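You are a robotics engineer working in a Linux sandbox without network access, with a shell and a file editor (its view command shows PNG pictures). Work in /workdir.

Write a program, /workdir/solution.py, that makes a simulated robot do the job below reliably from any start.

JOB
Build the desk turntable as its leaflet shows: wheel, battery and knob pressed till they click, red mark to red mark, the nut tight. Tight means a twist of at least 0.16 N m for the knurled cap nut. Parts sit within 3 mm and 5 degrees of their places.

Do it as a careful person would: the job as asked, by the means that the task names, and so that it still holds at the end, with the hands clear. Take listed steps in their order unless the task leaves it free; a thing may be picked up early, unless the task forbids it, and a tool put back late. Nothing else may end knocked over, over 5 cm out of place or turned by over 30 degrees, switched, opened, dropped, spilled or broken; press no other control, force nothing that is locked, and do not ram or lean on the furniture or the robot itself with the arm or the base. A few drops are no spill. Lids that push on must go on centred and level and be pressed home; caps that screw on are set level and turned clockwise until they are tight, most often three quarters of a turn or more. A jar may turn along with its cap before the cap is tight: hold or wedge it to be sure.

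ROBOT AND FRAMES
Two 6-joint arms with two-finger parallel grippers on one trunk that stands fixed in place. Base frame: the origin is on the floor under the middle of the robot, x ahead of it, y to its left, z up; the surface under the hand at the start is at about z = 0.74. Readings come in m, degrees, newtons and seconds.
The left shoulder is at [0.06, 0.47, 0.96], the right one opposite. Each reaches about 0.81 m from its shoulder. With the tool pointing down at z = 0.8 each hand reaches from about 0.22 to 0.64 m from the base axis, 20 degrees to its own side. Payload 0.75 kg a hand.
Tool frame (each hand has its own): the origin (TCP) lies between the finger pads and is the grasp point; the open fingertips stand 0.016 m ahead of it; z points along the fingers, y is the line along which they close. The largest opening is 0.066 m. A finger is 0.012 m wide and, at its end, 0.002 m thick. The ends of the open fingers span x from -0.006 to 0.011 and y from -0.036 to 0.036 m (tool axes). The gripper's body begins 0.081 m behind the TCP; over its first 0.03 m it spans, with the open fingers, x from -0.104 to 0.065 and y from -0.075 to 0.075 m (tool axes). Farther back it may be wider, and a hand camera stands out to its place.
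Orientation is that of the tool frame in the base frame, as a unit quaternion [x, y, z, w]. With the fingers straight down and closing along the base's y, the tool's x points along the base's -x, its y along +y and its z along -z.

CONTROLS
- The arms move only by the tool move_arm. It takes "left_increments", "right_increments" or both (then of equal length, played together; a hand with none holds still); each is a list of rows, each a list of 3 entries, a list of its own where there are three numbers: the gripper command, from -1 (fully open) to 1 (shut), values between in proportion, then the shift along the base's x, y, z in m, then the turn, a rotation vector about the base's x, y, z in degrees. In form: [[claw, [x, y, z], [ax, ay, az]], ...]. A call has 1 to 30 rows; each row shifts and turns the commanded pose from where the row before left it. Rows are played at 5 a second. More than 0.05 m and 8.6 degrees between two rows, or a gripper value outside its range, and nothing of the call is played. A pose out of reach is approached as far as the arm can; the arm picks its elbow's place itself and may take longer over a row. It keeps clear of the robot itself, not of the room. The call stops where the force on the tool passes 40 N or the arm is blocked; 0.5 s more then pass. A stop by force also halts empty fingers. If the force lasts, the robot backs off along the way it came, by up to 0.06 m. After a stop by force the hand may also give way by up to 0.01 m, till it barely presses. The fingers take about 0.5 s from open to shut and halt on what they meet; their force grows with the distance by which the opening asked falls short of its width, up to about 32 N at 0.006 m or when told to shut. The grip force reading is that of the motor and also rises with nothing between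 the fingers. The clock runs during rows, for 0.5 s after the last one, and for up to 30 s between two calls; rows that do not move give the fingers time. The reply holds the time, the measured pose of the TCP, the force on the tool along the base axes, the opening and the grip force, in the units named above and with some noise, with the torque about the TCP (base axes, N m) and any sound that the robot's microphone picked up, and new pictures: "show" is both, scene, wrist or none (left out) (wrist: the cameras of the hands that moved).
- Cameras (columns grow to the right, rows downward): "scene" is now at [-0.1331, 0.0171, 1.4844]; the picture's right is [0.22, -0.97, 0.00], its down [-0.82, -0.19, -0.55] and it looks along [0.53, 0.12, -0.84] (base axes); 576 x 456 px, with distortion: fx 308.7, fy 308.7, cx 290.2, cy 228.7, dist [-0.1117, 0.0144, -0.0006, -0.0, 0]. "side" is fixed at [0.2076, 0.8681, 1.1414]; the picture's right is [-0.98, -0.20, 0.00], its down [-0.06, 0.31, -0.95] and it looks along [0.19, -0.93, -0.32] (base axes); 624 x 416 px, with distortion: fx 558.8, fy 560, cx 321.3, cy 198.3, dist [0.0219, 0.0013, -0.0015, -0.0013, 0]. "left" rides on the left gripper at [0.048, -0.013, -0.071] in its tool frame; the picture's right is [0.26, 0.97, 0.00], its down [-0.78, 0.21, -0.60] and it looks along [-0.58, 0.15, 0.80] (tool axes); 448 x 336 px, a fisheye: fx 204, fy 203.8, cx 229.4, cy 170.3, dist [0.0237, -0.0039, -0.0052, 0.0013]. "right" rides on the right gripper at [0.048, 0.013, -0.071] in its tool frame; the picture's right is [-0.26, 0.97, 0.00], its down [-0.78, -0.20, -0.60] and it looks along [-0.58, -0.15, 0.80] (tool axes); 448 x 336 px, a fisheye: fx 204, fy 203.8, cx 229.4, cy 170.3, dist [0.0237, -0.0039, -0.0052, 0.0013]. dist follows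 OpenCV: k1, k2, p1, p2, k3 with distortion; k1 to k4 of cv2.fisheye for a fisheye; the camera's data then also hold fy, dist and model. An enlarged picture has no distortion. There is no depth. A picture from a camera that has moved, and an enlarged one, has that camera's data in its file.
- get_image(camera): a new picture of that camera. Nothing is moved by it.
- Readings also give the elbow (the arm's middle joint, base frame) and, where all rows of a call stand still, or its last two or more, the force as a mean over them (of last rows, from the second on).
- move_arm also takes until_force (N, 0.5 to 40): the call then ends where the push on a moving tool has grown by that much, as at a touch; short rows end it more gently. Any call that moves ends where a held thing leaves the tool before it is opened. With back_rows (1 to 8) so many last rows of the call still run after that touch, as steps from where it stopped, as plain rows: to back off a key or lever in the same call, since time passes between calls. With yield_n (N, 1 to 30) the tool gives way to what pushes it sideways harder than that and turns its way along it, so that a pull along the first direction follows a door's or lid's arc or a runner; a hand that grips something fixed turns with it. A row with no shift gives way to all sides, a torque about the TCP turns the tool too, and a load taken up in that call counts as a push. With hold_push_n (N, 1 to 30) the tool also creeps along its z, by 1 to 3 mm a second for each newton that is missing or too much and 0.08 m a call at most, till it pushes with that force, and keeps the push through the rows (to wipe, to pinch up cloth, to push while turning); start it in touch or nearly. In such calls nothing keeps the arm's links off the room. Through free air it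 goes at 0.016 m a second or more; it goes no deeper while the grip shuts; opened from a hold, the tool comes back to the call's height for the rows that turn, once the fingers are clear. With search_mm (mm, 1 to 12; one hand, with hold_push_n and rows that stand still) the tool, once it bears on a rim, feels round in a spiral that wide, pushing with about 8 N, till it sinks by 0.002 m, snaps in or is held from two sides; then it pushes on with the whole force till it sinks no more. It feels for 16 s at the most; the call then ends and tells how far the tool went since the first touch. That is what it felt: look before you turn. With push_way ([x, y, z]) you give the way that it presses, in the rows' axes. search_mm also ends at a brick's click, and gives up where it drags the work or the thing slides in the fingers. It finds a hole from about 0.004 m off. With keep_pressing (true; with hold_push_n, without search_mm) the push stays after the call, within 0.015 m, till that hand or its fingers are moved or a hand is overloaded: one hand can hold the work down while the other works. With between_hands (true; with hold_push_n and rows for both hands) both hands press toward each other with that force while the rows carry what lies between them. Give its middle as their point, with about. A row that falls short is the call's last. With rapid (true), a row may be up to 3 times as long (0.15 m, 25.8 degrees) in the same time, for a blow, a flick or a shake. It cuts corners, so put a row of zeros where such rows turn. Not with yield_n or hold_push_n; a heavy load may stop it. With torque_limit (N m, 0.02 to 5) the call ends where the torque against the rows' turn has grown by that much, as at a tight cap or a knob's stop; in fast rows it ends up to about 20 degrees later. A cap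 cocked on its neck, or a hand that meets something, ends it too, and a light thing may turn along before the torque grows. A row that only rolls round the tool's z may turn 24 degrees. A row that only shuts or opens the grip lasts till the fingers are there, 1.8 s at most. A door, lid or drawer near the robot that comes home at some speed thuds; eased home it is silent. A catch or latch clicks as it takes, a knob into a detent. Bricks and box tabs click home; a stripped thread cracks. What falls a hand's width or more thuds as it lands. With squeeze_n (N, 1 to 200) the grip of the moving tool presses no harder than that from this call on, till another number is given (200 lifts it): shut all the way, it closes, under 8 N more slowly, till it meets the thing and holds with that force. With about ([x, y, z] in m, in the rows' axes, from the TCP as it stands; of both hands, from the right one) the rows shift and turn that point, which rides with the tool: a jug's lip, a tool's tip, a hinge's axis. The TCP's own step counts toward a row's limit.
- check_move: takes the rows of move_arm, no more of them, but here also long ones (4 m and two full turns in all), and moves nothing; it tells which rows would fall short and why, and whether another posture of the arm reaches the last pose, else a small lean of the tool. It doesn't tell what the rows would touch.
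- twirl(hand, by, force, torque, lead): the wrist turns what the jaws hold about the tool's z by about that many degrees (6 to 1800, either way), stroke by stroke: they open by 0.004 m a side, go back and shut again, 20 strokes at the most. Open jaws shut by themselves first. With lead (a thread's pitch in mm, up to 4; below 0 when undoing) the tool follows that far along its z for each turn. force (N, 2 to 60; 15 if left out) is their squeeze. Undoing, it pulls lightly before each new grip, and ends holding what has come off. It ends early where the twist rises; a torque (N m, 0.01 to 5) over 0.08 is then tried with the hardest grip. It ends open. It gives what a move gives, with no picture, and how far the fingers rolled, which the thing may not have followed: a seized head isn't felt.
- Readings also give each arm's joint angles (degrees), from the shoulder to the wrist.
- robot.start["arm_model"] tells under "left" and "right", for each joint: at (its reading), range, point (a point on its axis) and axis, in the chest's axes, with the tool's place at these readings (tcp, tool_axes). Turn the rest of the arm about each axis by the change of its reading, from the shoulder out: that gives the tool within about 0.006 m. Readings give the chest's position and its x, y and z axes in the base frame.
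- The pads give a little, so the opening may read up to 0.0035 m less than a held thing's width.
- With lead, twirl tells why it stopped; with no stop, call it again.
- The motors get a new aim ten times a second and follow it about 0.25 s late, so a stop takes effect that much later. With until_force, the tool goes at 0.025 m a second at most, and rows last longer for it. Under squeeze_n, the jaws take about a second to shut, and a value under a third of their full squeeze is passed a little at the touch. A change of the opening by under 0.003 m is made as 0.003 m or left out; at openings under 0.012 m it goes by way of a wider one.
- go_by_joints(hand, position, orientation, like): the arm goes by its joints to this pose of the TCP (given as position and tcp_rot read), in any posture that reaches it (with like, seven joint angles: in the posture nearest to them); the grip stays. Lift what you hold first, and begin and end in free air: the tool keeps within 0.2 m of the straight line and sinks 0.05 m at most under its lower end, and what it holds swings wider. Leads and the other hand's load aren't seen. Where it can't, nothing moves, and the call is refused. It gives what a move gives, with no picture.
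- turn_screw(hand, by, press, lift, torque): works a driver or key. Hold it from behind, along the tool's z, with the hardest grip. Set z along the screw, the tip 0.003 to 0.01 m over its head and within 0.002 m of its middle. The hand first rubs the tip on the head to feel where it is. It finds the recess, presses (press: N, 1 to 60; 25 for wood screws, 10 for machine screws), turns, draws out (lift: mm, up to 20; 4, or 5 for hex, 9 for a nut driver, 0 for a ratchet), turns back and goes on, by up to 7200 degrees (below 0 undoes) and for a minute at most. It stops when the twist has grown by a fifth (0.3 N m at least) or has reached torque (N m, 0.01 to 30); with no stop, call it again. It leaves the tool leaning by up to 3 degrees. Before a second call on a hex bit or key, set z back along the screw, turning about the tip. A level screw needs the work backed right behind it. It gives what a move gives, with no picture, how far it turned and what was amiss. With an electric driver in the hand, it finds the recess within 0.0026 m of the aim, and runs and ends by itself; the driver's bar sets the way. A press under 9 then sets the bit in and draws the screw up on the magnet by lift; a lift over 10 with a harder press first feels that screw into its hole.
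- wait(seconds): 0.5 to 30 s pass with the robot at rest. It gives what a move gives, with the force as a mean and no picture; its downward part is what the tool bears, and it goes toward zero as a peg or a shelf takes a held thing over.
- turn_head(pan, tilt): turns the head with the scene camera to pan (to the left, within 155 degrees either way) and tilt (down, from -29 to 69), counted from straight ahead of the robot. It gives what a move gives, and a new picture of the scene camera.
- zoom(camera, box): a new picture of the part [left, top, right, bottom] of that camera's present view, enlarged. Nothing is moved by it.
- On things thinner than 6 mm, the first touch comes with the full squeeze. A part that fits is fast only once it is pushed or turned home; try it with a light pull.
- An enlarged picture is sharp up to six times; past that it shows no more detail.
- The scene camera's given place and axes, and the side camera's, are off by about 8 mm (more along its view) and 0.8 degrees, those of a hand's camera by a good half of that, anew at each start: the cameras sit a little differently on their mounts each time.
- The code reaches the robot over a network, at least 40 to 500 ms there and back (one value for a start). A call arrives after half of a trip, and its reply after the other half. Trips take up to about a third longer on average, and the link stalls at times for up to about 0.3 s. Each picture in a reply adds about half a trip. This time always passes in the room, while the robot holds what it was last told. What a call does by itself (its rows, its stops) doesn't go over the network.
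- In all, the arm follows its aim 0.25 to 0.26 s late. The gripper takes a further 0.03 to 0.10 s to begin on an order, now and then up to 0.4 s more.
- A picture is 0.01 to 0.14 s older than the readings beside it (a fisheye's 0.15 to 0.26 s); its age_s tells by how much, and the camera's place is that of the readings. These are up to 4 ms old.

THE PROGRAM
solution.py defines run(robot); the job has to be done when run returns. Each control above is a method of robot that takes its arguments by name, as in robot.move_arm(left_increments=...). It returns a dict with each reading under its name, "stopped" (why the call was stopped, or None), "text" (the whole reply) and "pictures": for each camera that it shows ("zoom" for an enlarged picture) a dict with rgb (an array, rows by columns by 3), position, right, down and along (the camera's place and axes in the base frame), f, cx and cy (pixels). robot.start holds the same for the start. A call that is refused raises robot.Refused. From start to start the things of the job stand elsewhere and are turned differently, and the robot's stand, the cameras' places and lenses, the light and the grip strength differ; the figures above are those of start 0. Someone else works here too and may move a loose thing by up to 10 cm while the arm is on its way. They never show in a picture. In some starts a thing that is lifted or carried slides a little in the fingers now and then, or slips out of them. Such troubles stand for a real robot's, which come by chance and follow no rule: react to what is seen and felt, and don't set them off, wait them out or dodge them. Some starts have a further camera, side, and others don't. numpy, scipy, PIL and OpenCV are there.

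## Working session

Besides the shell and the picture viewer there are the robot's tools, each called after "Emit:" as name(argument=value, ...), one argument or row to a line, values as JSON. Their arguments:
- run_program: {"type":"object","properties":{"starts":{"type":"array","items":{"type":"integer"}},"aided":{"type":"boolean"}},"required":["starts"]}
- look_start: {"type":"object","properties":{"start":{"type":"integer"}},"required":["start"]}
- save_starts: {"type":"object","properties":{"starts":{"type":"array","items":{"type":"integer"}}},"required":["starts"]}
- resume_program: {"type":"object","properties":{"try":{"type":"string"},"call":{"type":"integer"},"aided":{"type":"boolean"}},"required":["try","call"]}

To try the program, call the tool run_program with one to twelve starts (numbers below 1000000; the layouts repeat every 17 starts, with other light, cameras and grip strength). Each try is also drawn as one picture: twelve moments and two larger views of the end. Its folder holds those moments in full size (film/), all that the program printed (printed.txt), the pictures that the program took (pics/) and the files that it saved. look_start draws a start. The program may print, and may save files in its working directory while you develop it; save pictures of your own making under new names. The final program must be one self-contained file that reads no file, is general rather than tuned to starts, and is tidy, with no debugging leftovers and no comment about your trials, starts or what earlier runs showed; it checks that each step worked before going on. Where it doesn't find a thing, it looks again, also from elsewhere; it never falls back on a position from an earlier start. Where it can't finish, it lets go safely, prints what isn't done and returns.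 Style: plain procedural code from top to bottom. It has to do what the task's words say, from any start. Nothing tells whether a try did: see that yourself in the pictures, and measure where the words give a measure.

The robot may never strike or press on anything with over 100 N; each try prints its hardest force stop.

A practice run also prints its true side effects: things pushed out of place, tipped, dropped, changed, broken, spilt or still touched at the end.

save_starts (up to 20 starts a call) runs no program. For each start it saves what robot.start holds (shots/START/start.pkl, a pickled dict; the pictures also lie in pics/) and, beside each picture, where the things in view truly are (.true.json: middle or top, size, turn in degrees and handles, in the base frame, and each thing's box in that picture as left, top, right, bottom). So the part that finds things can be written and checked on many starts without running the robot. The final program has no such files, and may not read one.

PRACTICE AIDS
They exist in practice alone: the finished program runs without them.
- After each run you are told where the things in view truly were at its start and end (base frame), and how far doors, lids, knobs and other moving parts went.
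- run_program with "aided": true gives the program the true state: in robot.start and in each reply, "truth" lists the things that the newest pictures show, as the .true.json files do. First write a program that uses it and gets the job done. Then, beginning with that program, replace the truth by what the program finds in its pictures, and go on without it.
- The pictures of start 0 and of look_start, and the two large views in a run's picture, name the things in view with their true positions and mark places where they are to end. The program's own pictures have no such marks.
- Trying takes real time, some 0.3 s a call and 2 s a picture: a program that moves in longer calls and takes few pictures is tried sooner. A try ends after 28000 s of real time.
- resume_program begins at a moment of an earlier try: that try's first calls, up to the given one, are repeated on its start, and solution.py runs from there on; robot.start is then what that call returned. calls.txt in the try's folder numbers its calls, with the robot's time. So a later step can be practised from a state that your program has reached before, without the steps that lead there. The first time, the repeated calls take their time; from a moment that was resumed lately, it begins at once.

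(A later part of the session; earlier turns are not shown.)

```bash
cd /workdir && ls && ls dev && wc -l src/* dev/main.py dev/main035.py
```

```text
build.sh
chk.py
dead
dev
dl
e1.py
e2.py
e3.py
e4.py
e5.py
e6.py
e7.py
ed.py
guard.pkl
guardh.pkl
held_data.py
lg
mo
montage.py
pics
rp.py
runs
shots
simsum
solution.py
src
st.py
start0
states
t1.py
t10.py
t11.py
t12.py
t13.py
t14.py
t15.py
t16.py
t17.py
t18.py
t19.py
t2.py
t20.py
t21.py
t22.py
t23.py
t24.py
t25.py
t26.py
t27.py
t28.py
t29.py
t3.py
t30.py
t31.py
t32.py
t33.py
t34.py
t35.py
t36.py
t37.py
t38.py
t39.py
t4.py
t40.py
t41.py
t42.py
t43.py
t44.py
t45.py
t46.py
t47.py
t48.py
t49.py
t5.py
t50.py
t51.py
t6.py
t7.py
t8.py
t9.py
v
__pycache__
base.pkl
data.py
fing.pkl
harness.py
kin.py
main.py
main027.py
main028.py
main029.py
main031.py
main032.py
main035.py
main_023.py
models.py
ortho.py
parfit.py
parts0.py
plot.py
show.py
stub.py
truth.py
vis.py
x0.py
x1.py
   180 src/1_geometry.py
   124 src/2_things.py
   201 src/3_arms.py
   165 src/4_seeing.py
   389 src/5_finding.py
   246 src/6_planning.py
    76 src/7_calibrate.py
   511 src/8_handling.py
   107 src/9_run.py
  1998 dev/main.py
  1979 dev/main035.py
  5976 total
```

```bash
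cd /workdir && diff dev/main035.py dev/main.py; cat build.sh; cat dev/stub.py; cat solution.py
```

```text
1063a1064
> TIPS = np.array([-3.0, 0.0, 18.0])   # where they do at the edge of the arm's reach, the tool leaning far out
1065c1066
< SLANTWISE = 7                        # the cost of a grip across a roller's corner
---
> SLANTWISE, STRETCHED = 7, 12         # the costs of a grip across a roller's corner, and of one with the tips
1096,1097c1097,1101
< GRIPS = {kind: [(H @ turn(1, pitch) @ shift(-PINCH), width, cost) for H, width, cost in holds
<                 for pitch in np.arange(0, 360, 7.5)] for kind, holds in HOLDS.items()}
---
> GRIPS = {kind: [(H @ turn(1, pitch) @ shift(-PINCH), width, cost)
>                 for H, width, cost in holds for pitch in np.arange(0, 360, 7.5)]
>          + [(H @ turn(1, pitch) @ shift(-TIPS), width, STRETCHED)
>             for H, width, _ in holds for pitch in np.arange(3.75, 360, 7.5) if width > 10 and SIZES[kind] < 60]
>          for kind, holds in HOLDS.items()}
1175c1179
<     Seating takes a steeper tool and no slantwise grip, and the base's far end has to show beside the platter."""
---
>     Seating takes a steeper tool and a firm grip, and the base's far end has to show beside the platter."""
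1179a1184
>     usable[costs == STRETCHED] &= tools[costs == STRETCHED, :, 2, 0] < -0.74
1259a1265,1272
> def under_hand(move):
>     """The cells that the hand stands over at either end of a move."""
>     cells = np.zeros(GROUND.shape[:2], 'u1')
>     for tool in (move['pick'], move['put']):
>         cells[cell_of(apply(tool, hand_points(move['width'] + PLAY)))] = 1
>     return widened(cells, 14) > 0
> 
> 
1903,1905c1916,1917
<     """Looks closely at a part that no grip seems to suit. If still none does, moves one of its neighbours away."""
<     kind = kind_of(name)
<     middle = middle_of(kind, THINGS[name])
---
>     """Looks closely at a part that no grip seems to suit. If still none does, finds out which of the other parts
>     are in the hand's way, and moves one of them off."""
1910,1912c1922,1931
<     near = norm((GROUND - middle)[..., :2], axis=2) < SIZES[kind] + 40
<     if not clear(robot, [other for other in in_the_way(near) if other != name], THINGS['base'], near):
<         shift_gaze(robot)
---
>     loose = sorted(set(THINGS) - {name, 'base', 'holder'}, key=lambda other: norm((THINGS[other] - THINGS[name])[:, 3]))
>     for suspects in [[other] for other in loose] + [loose]:
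>         poses = {other: THINGS.pop(other) for other in suspects}
>         move = plan(name, THINGS['base'] @ seat)
>         THINGS.update(poses)
>         if move:
>             cells = under_hand(move)
>             if clear(robot, [other for other in suspects if other in in_the_way(cells)], THINGS['base'], cells):
>                 return
>     shift_gaze(robot)
#!/bin/sh
cd /workdir; python3 -c "
import glob
open('dev/main.py','w').write('\n\n\n'.join(open(f).read().strip('\n') for f in sorted(glob.glob('src/[1-9]*.py')))+'\n')"
python3 -m py_compile dev/main.py
import sys; sys.path.insert(0,'/workdir/dev')
import harness as H
def run(robot): H.go(robot)
import sys; sys.path.insert(0,'/workdir/dev')
import harness as H, main as M, numpy as np
def body(robot):
    M.wake(robot); pulled=[]; pb=M.pull_base
    M.pull_base=lambda *a:(pb(*a),pulled.append(1))
    while not pulled: M.next_move(robot)
    way=M.waypoints; none=np.zeros(M.GROUND.shape[:2],bool)
    for name in ('wheel','nut','knob','bearing','roller 1','motor'):
        kind=M.kind_of(name); step=[k for k,_ in M.STEPS].index(kind)
        M.survey(robot)
        if name not in M.THINGS: continue
        for x in (636,632,628,624):
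            M.waypoints=lambda *a,**k:[M.resting(kind,M.turn(2,yaw)@M.RESTS[kind][0][0],x,0) for yaw in (range(0,180,10) if kind in('roller','motor') else [0])]
            if M.plan(name,M.THINGS['base']@M.STEPS[step][1],none): break
        H.log('TEST out',name,x); M.advance(robot,name,step,M.THINGS['base'],none); M.waypoints=way
        for k in range(3):
            M.survey(robot)
            if name not in M.THINGS or M.THINGS[name][0,3]<600: break
            H.log('TEST back',name,H.short(M.THINGS[name])); M.advance(robot,name,step,M.THINGS['base'],none)
        H.log('TEST end',name,H.short(M.THINGS.get(name)))
def run(robot): H.go(robot,body)
```

```bash
cd /workdir && cp solution.py dev/stub_far.py && cp dev/main035.py solution.py && cat src/6_planning.py src/9_run.py
```

```text
# ---------------------------------------------------------------- planning

PINCH = np.array([2.5, 0.0, 11.0])   # where the pads take hold, in the tool's frame
TIPS = np.array([-3.0, 0.0, 18.0])   # where they do at the edge of the arm's reach, the tool leaning far out
PLAY = 13.0                          # how much wider than a part the jaws open round it
SLANTWISE, STRETCHED = 7, 12         # the costs of a grip across a roller's corner, and of one with the tips
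ROUND = ('roller', 'bearing', 'wheel', 'platter', 'nut', 'knob')


def spins(count):
    return np.array([turn(2, a) for a in np.arange(count) * 360 / count])


# The turns that leave a part as good as it was.
SYMMETRIES = {kind: spins(24 if kind in ROUND else 4 if kind == 'motor' else 1) for kind in SHAPES}
SYMMETRIES['roller'] = np.concatenate([spins(24), turn(1, 180) @ spins(24)])

# Where a part may be pinched (the fingers close along y of that frame), its width there, and what that costs.
HOLDS = {
    'base': [(shift(SPINDLE + z * UP) @ S, width, cost)
             for z, width, cost in ((53, 10, 0), (62, 36, 20)) for S in spins(12)],
    'roller': [(np.eye(4), 24, 0), (turn(0, 90), 25.4, 1)]
    + [(turn(0, a), 25.4, SLANTWISE) for a in (30, -30, 60, -60)],
    'motor': [(shift(18 * UP), 28, 0), (shift(20 * UP) @ turn(0, 90), 40, 3)]
    + [(shift(38 * UP) @ turn(2, a), 5, 3) for a in (22.5, 45, 67.5)],
    'bearing': [(shift(16 * UP), 26, 0), (shift(13.5 * UP) @ turn(0, 90), 27, 3)],
    'wheel': [(shift(9.5 * UP), 30, 0), (shift(4.5 * UP), 30, 4)],
    'platter': [(shift(20 * UP), 36, 0)],
    'nut': [(shift([-1.5, 0, 10]), 28, 0), (shift(6 * UP), 28, 4)],
    'guard': [(shift(53 * UP) @ S, width, cost) for S, width, cost in zip(spins(4), (40, 12) * 2, (0.5, 0) * 2)],
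    'knob': [(shift(12 * UP), 22, 0), (shift(8 * UP), 22, 4)],
    'battery': [(shift(18 * UP) @ S, width, 0) for S, width in zip(spins(4), (50, 22) * 2)]
    + [(shift(15 * UP) @ turn(0, a), 30, 0) for a in (90, -90)],
}

# A grip is the tool's pose in the part's frame, the part's width, and the grip's cost.
GRIPS = {kind: [(H @ turn(1, pitch) @ shift(-PINCH), width, cost)
                for H, width, cost in holds for pitch in np.arange(0, 360, 7.5)]
         + [(H @ turn(1, pitch) @ shift(-TIPS), width, STRETCHED)
            for H, width, _ in holds for pitch in np.arange(3.75, 360, 7.5) if width > 10 and SIZES[kind] < 60]
         for kind, holds in HOLDS.items()}


def hand_points(opening):
    """Points over the fingers, the hand's camera and the face of the gripper's body."""
    finger = [[x, opening / 2 + y, z] for z in np.r_[17, np.arange(13, -81, -6)]
              for x in np.linspace(np.interp(z, [-45, -35, 17], [-24, -20, -2.5]),
                                   np.interp(z, [-45, -30, 17], [28, 21, 7.8]), 4 if z > -10 else 8)
              for y in (np.interp(z, [-35, 17], [5, 0]), np.interp(z, [-35, 17], [26, 2]))]
    body = [[x, y, -78] for x in np.linspace(-107, 68, 21) for y in np.linspace(-78, 78, 19)
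            if abs(x) < 40 or abs(y) < 40]
    camera = [[x, y, -61] for x in (38, 48, 58) for y in np.linspace(-24, 24, 7)]
    return np.concatenate([finger, np.array(finger) * [1, -1, 1], body, camera])


def relief(solids):
    """The height of the solids' tops over each cell of the table."""
    heights = np.full(GROUND.shape[:2], TABLE, 'f4')
    for normals, distances, middle, radius in solids:
        (top, left), (bottom, right) = cell_of(middle - radius), cell_of(middle + radius)
        box = np.s_[top:bottom + 1, left:right + 1]
        rise = np.where(np.abs(normals[:, 2]) < 1e-4, 1e-4, normals[:, 2])
        z = (distances + 1 - GROUND[box][..., :2] @ normals[:, :2].T) / rise
        roof, floor = z[..., rise > 0].min(-1), z[..., rise < 0].max(-1)
        heights[box] = np.maximum(heights[box], np.where(roof > floor, roof, 0))
    return heights


def reliefs(but):
    """The heights round a part that is to be handled, with no margin and with two wider ones."""
    heights = relief(obstacles(but) + WORLD['leaflet'])
    return [widened(heights, margin) for margin in (0, 4, 8)]


def body_gap(tools):
    """How much room the hand has before the robot's own stand at each tool pose."""
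    balls = np.array([[x, side * y, z, r] for x, y, z, r in ((0, 11, -153, 91), (2, 21, -70, 101), (-115, 18, -110, 49))
                      for side in (1, -1)])
    middles = balls[:, :3] @ tools[:, :3, :3].transpose(0, 2, 1) + tools[:, None, :3, 3]
    return (norm(np.maximum(middles[..., [0, 2]] - [131, 803], 0), axis=2) - balls[:, 3]).min(1)


def strain(hand, kind, tools, slack=0):
    """How awkward each tool pose is for the arm with such a part; infinite where it is out of reach.
    The platter is too heavy for a stretched arm. A pose like one that has not worked costs more."""
    _, upper, elbow, forearm, pitch, spin = np.abs(inverse(hand, tools) - ARMS[hand]['zero']).T
    tilt = np.degrees(np.arccos(np.clip(-tools[:, 2, 2], -1, 1)))
    gap = body_gap(tools)
    lever = norm((tools[:, :3, 3] - shoulder(hand))[:, :2], axis=1) * (kind == 'platter')
    cost = ((tilt / 40) ** 2 + (forearm / 120) ** 2 + (spin / 160) ** 4 + 15 * tools[:, 2, 1] ** 2
            + sum(np.maximum([(upper - 62) / 4, (70 - elbow) / 25, (35 - pitch) / 20, (32 - gap) / 8,
                              (lever - 580) / 40], 0) ** 2))
    for T in ARMS[hand]['setbacks']:
        apart = tools - T
        cost += 3 * ((norm(apart[:, :3, 3], axis=1) < 25) & (norm(apart[:, :3, :3], axis=(1, 2)) < 0.5))
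    margin = np.min([(69.5 - upper) * 3, (elbow - 32) / 2, 150 - elbow, 120 - forearm, (pitch - 15) * 3, 115 - pitch,
                     (160 - spin) / 3, gap, (685 - lever) / 3], 0)
    return np.where(margin > -slack, cost, np.inf)


def crowding(tools, width, heights):
    """How near the open hand comes to other things at each tool pose; infinite where it would touch."""
    points = hand_points(min(width + PLAY, WIDEST)) @ tools[:, :3, :3].transpose(0, 2, 1) + tools[:, None, :3, 3]
    cells = cell_of(points)
    touch, near, nearish = [(points[..., 2] < level[cells] + gap).any(1) for level, gap in zip(heights, (0.5, 1.5, 2))]
    return np.where(touch, np.inf, 2 * near + 0.5 * nearish)


def levelled(kind, X):
    """A round part's pose, turned about its axis so that its y lies level."""
    if kind not in ROUND or abs(X[2, 2]) > 0.99:
        return X
    y = unit(np.cross(UP, X[:3, 2]))
    return pose(np.c_[np.cross(y, X[:3, 2]), y, X[:3, 2]], X[:3, 3])


def options(kind, X, heights, seating=False):
    """For each hand and grip: the least cost of holding the part at pose X, and the tool's pose for it.
    Seating takes a steeper tool and a firm grip, and the base's far end has to show beside the platter."""
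    grips, widths, costs = map(np.array, zip(*GRIPS[kind]))
    tools = levelled(kind, X) @ SYMMETRIES[kind] @ grips[:, None]
    most_tilt = 61 if not seating else 3 if kind == 'nut' else 47
    usable = (-tools[..., 2, 2] > np.cos(np.radians(most_tilt))) & (np.abs(tools[..., 2, 1]) < 0.3)
    usable[costs == STRETCHED] &= tools[costs == STRETCHED, :, 2, 0] < -0.74
    usable[(costs == SLANTWISE) & seating] = False
    cost = np.full((2,) + usable.shape, np.inf)
    if usable.any():
        cost[:, usable] = [strain(hand, kind, tools[usable]) for hand in SIDE]
    for width in set(widths):
        chosen = np.isfinite(cost).any(0) & (widths == width)[:, None]
        cost[:, chosen] += crowding(tools[chosen], width, heights)
    if seating and kind == 'platter':
        cost += 3 * (tools[..., :3, 0] @ X[:3, 0]) ** 2
    return (cost.min(2) + costs).ravel(), tools[np.arange(len(grips)), cost.argmin(2)].reshape(-1, 4, 4)


def free_spots(name, heights, shunned):
    """A few places with room for the part and the fingers, spread over the arms' easy reach."""
    kind = kind_of(name)
    own = relief(moved(SHAPES[kind], THINGS[name])['solids']) > TABLE if name in THINGS else False
    free = (heights[0] <= TABLE) & ((WORLD['bare'] > 0) | own) & (True if shunned is None else ~shunned)
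    room = cv2.distanceTransform(free.astype('u1'), cv2.DIST_L2, 5) * CELL - SIZES[kind] + 10 * (kind == 'guard')
    cost = np.where(room > 8, np.maximum(36 - room, 0) * 8 + np.maximum(330 - GROUND[..., 0], 0), np.inf)
    spots = []
    for x, y in ((330, 0), (330, 200), (330, -200), (430, 200), (430, -200), (460, 0)):
        total = cost + norm(GROUND[..., :2] - [x, y], axis=2)
        best = np.unravel_index(total.argmin(), total.shape)
        if np.isfinite(total[best]):
            spots.append(GROUND[best])
    return spots


def waypoints(name, X, heights, shunned=None):
    """The poses in which the part, now at pose X, could be set down for the time being:
    the way it is to be fitted, on its side, or as it lies now."""
    kind = kind_of(name)
    rests = RESTS[kind][:2 if kind == 'roller' else 1]
    if kind == 'battery':
        rests = [(turn(1, angle), 360) for angle in (-90, 0, 90)]
    elif kind != 'roller' and X[2, 2] < 0.5:
        rests += [(rest, 360) for rest, _ in RESTS[kind] if rest is ON_SIDE]
    if kind != 'roller' and (X[2, 2] < -0.98 or kind == 'battery' and abs(X[2, 1]) > 0.98):
        rests += [(pose(X[:3, :3], 0), 360)]
    return [resting(kind, turn(2, yaw) @ rest, x, y) for x, y, _ in free_spots(name, heights, shunned)
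            for rest, period in rests for yaw in np.arange(0, period or 1, 30)]


def unready(kind, X):
    """The cost of seating a part straight from pose X: the battery is first stood up, so that its mark can be seen."""
    return np.inf if kind == 'battery' and X[2, 2] < 0.9 else 0


def plan(name, seat, shunned=None):
    """The next move that takes a part toward its seat; with cells to shun, out of them to a place on the way.
    Returns the hand, the grip, the tool's poses at both ends, and the place on the table unless it is the seat."""
    kind, heights = kind_of(name), reliefs(but=name)
    take, take_tools = options(kind, THINGS[name], heights)
    put, put_tools = options(kind, seat, heights, seating=True)
    ends = [(put + (unready(kind, THINGS[name]) if shunned is None else np.inf), put_tools, None)]
    if np.min(take + ends[0][0]) > 5 and kind != 'base':
        places = waypoints(name, THINGS[name], heights, shunned)
        stops = [options(kind, X, heights) for X in places]
        costs = np.array([cost for cost, _ in stops]).reshape(-1, len(put))
        onward = direct = np.array([put + unready(kind, X) for X in places]).reshape(costs.shape)
        for _ in range(4):
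            remaining = np.minimum((costs + onward).min(1), 60) + 3
            onward = np.minimum(direct, (costs + remaining[:, None]).min(0, initial=np.inf))
        ends += [(cost + rest, tools, X) for (cost, tools), rest, X in zip(stops, remaining, places)]
    cost, tools, place = min(ends, key=lambda end: np.min(take + end[0]))
    best = np.argmin(take + cost)
    if not np.isfinite(take + cost)[best]:
        return None
    hand, grip = divmod(best, len(GRIPS[kind]))
    return {'hand': list(SIDE)[hand], 'grip': GRIPS[kind][grip][0], 'width': GRIPS[kind][grip][1],
            'pick': take_tools[best], 'put': tools[best], 'place': place, 'cost': (take + cost)[best]}


def footprint(poses, margin):
    """The cells that the base sweeps between these poses."""
    rim = np.concatenate([apply(X, rectangle(250 + 2 * margin, 150 + 2 * margin, 0, r=12 + margin)) for X in poses])
    hull = cv2.convexHull(np.c_[cell_of(rim)[::-1]].astype('i4'))
    return cv2.fillConvexPoly(np.zeros(GROUND.shape[:2], 'u1'), hull, 1) > 0


def under_hand(move):
    """The cells that the hand stands over at either end of a move."""
    cells = np.zeros(GROUND.shape[:2], 'u1')
    for tool in (move['pick'], move['put']):
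        cells[cell_of(apply(tool, hand_points(move['width'] + PLAY)))] = 1
    return widened(cells, 14) > 0


def in_the_way(cells):
    return [name for name, X in THINGS.items()
            if name != 'base' and cells[cell_of(corners(kind_of(name), X))].any()]


def awkwardness(X):
    """How hard the seats of a base at pose X are to reach for the nearer arm, the nut's above all,
    and how hard it is for one arm to bring the platter."""
    seats = np.array([apply(X, seat[:3, 3]) for _, seat in STEPS])
    reaches = np.array([norm((seats - shoulder(hand))[:, :2], axis=1) for hand in SIDE])
    spindle = reaches[:, [kind for kind, _ in STEPS].index('nut')]
    platter = [norm((THINGS['platter'][:3, 3] - shoulder(hand))[:2]) if 'platter' in THINGS else 0 for hand in SIDE]
    return (np.sum((np.maximum(reaches.min(0) - 530, 0) / 50) ** 2) + (max(spindle.min() - 530, 0) / 15) ** 2
            + max(np.maximum(spindle, platter).min() - 600, 0) / 15)


def corridor(X, Y):
    return footprint([X, Y], 2) | footprint([twisted(X, offset(Y, X) * 0.3, X[:3, 3]), Y], 12)


def choose_stand():
    """Where the base should stand: in easy reach, at the end of a straight way with little in it."""
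    X = THINGS['base']
    tolls = {'platter': 8, 'guard': 2, **dict.fromkeys(WORLD['stuck'], 30), 'holder': 100}
    trials = [(awkwardness(X) - 2, X)]
    for x in range(310, 480, 15):
        for y in range(-120, 200, 15):
            Y = pose(X[:3, :3], [x, y, X[2, 3]])
            if WORLD['area'][footprint([Y], 20)].all():
                toll = sum(tolls.get(name, 1) for name in in_the_way(corridor(X, Y)))
                trials.append((awkwardness(Y) + toll + norm((Y - X)[:2, 3]) / 150, Y))
    return min(trials, key=lambda trial: trial[0])[1]



# ---------------------------------------------------------------- the job

PATIENCE = 16   # moves in a row that may pass without a further part being fitted


def wake(robot):
    WORLD.update({'done': {}, 'doubts': {}, 'clicks': 0, 'gazes': 0, 'head fix': np.eye(4), 'calibrated': False,
                  'last seen': {}, 'in vain': {}, 'picked': set(), 'strayed': set(), 'stuck': []})
    for hand in SIDE:
        ARMS[hand] = {'zero': np.zeros(6), 'trim': np.zeros(6), 'claw': -1, 'part': None, 'setbacks': [],
                      'eye fix': np.eye(4), 'lens': robot.start['pictures'][hand]}
    note(robot.start)
    for hand, arm in ARMS.items():
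        arm.update(eye=inv(tool_pose(hand)) @ camera_pose(arm['lens']), command=arm['read'])
        jump(robot, hand, PARKED)
    shift_gaze(robot)


def steps_due():
    return [step for step in range(len(STEPS)) if step not in WORLD['done']]


def make_room(robot, name, seat):
    """Looks closely at a part that no grip seems to suit. If still none does, finds out which of the other parts
    are in the hand's way, and moves one of them off."""
    if not examine(robot, name):
        return
    if plan(name, THINGS['base'] @ seat):
        return advance(robot, name, steps_due()[0])
    loose = sorted(set(THINGS) - {name, 'base', 'holder'}, key=lambda other: norm((THINGS[other] - THINGS[name])[:, 3]))
    for suspects in [[other] for other in loose] + [loose]:
        poses = {other: THINGS.pop(other) for other in suspects}
        move = plan(name, THINGS['base'] @ seat)
        THINGS.update(poses)
        if move:
            cells = under_hand(move)
            if clear(robot, [other for other in suspects if other in in_the_way(cells)], THINGS['base'], cells):
                return
    shift_gaze(robot)


def fit_next_part(robot):
    """Moves the part that is due toward its seat; one that lies nowhere may be in its seat already.
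    What the platter will cover is checked before, and the guard at the end."""
    step = steps_due()[0]
    kind, seat = STEPS[step]
    names = [name for name in THINGS if kind_of(name) == kind]
    moves = {name: move for name in names if (move := plan(name, THINGS['base'] @ seat))}
    if moves:
        advance(robot, min(moves, key=lambda name: moves[name]['cost']), step)
    elif names:
        make_room(robot, names[0], seat)
    elif kind != 'nut':
        WORLD['done'][step] = next(name for name in missing() if kind_of(name) == kind)
        audit(robot, [step])
    due = [STEPS[step][0] for step in steps_due()]
    if step in WORLD['done'] and due[:1] in (['platter'], []):
        kinds = ('roller', 'bearing') if due else ('guard',)
        audit(robot, [step for step in WORLD['done'] if STEPS[step][0] in kinds])


def next_move(robot):
    """Looks over the table and does the one thing that is due."""
    survey(robot)
    for hand in SIDE:
        if ARMS[hand]['part']:
            return put_aside(robot, hand)
    ahead = steps_due()[:None if WORLD['gazes'] < 2 else 1] if WORLD['calibrated'] else []
    wanted = ['base'] + [STEPS[step][0] for step in ahead]
    if any(kind_of(name) in wanted for name in missing()):
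        shift_gaze(robot)
        survey(robot)
        if WORLD['calibrated']:
            look_around(robot, wanted)
    if 'base' not in THINGS:
        return
    if not WORLD['calibrated']:
        WORLD['calibrated'] = calibrate(robot)
        return THINGS.clear()
    stand = choose_stand() if awkwardness(THINGS['base']) > 3 else THINGS['base']
    if stand is THINGS['base'] or not plan('base', stand):
        return fit_next_part(robot)
    way = corridor(THINGS['base'], stand)
    names = [name for name in in_the_way(way) if name not in WORLD['stuck']]
    if not names:
        pull_base(robot, stand)
    elif not clear(robot, names, stand, way | footprint([stand], 25)):
        WORLD['stuck'] += names


def run(robot):
    wake(robot)
    most, idle = 0, 0
    while steps_due() and idle < PATIENCE:
        try:
            next_move(robot)
        except Exception as error:
            print('A move was broken off:', repr(error))
        idle = 0 if len(WORLD['done']) > most else idle + 1
        most = max(most, len(WORLD['done']))
    for hand in SIDE:
        if ARMS[hand]['part']:
            put_aside(robot, hand)
        park(robot, hand)
    faults = [*filter(None, WORLD['doubts'].values()), *[f'the {STEPS[step][0]} is not fitted' for step in steps_due()]]
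    print('Not done: ' + '; '.join(faults) + '.' if faults else 'The turntable is built.')
```

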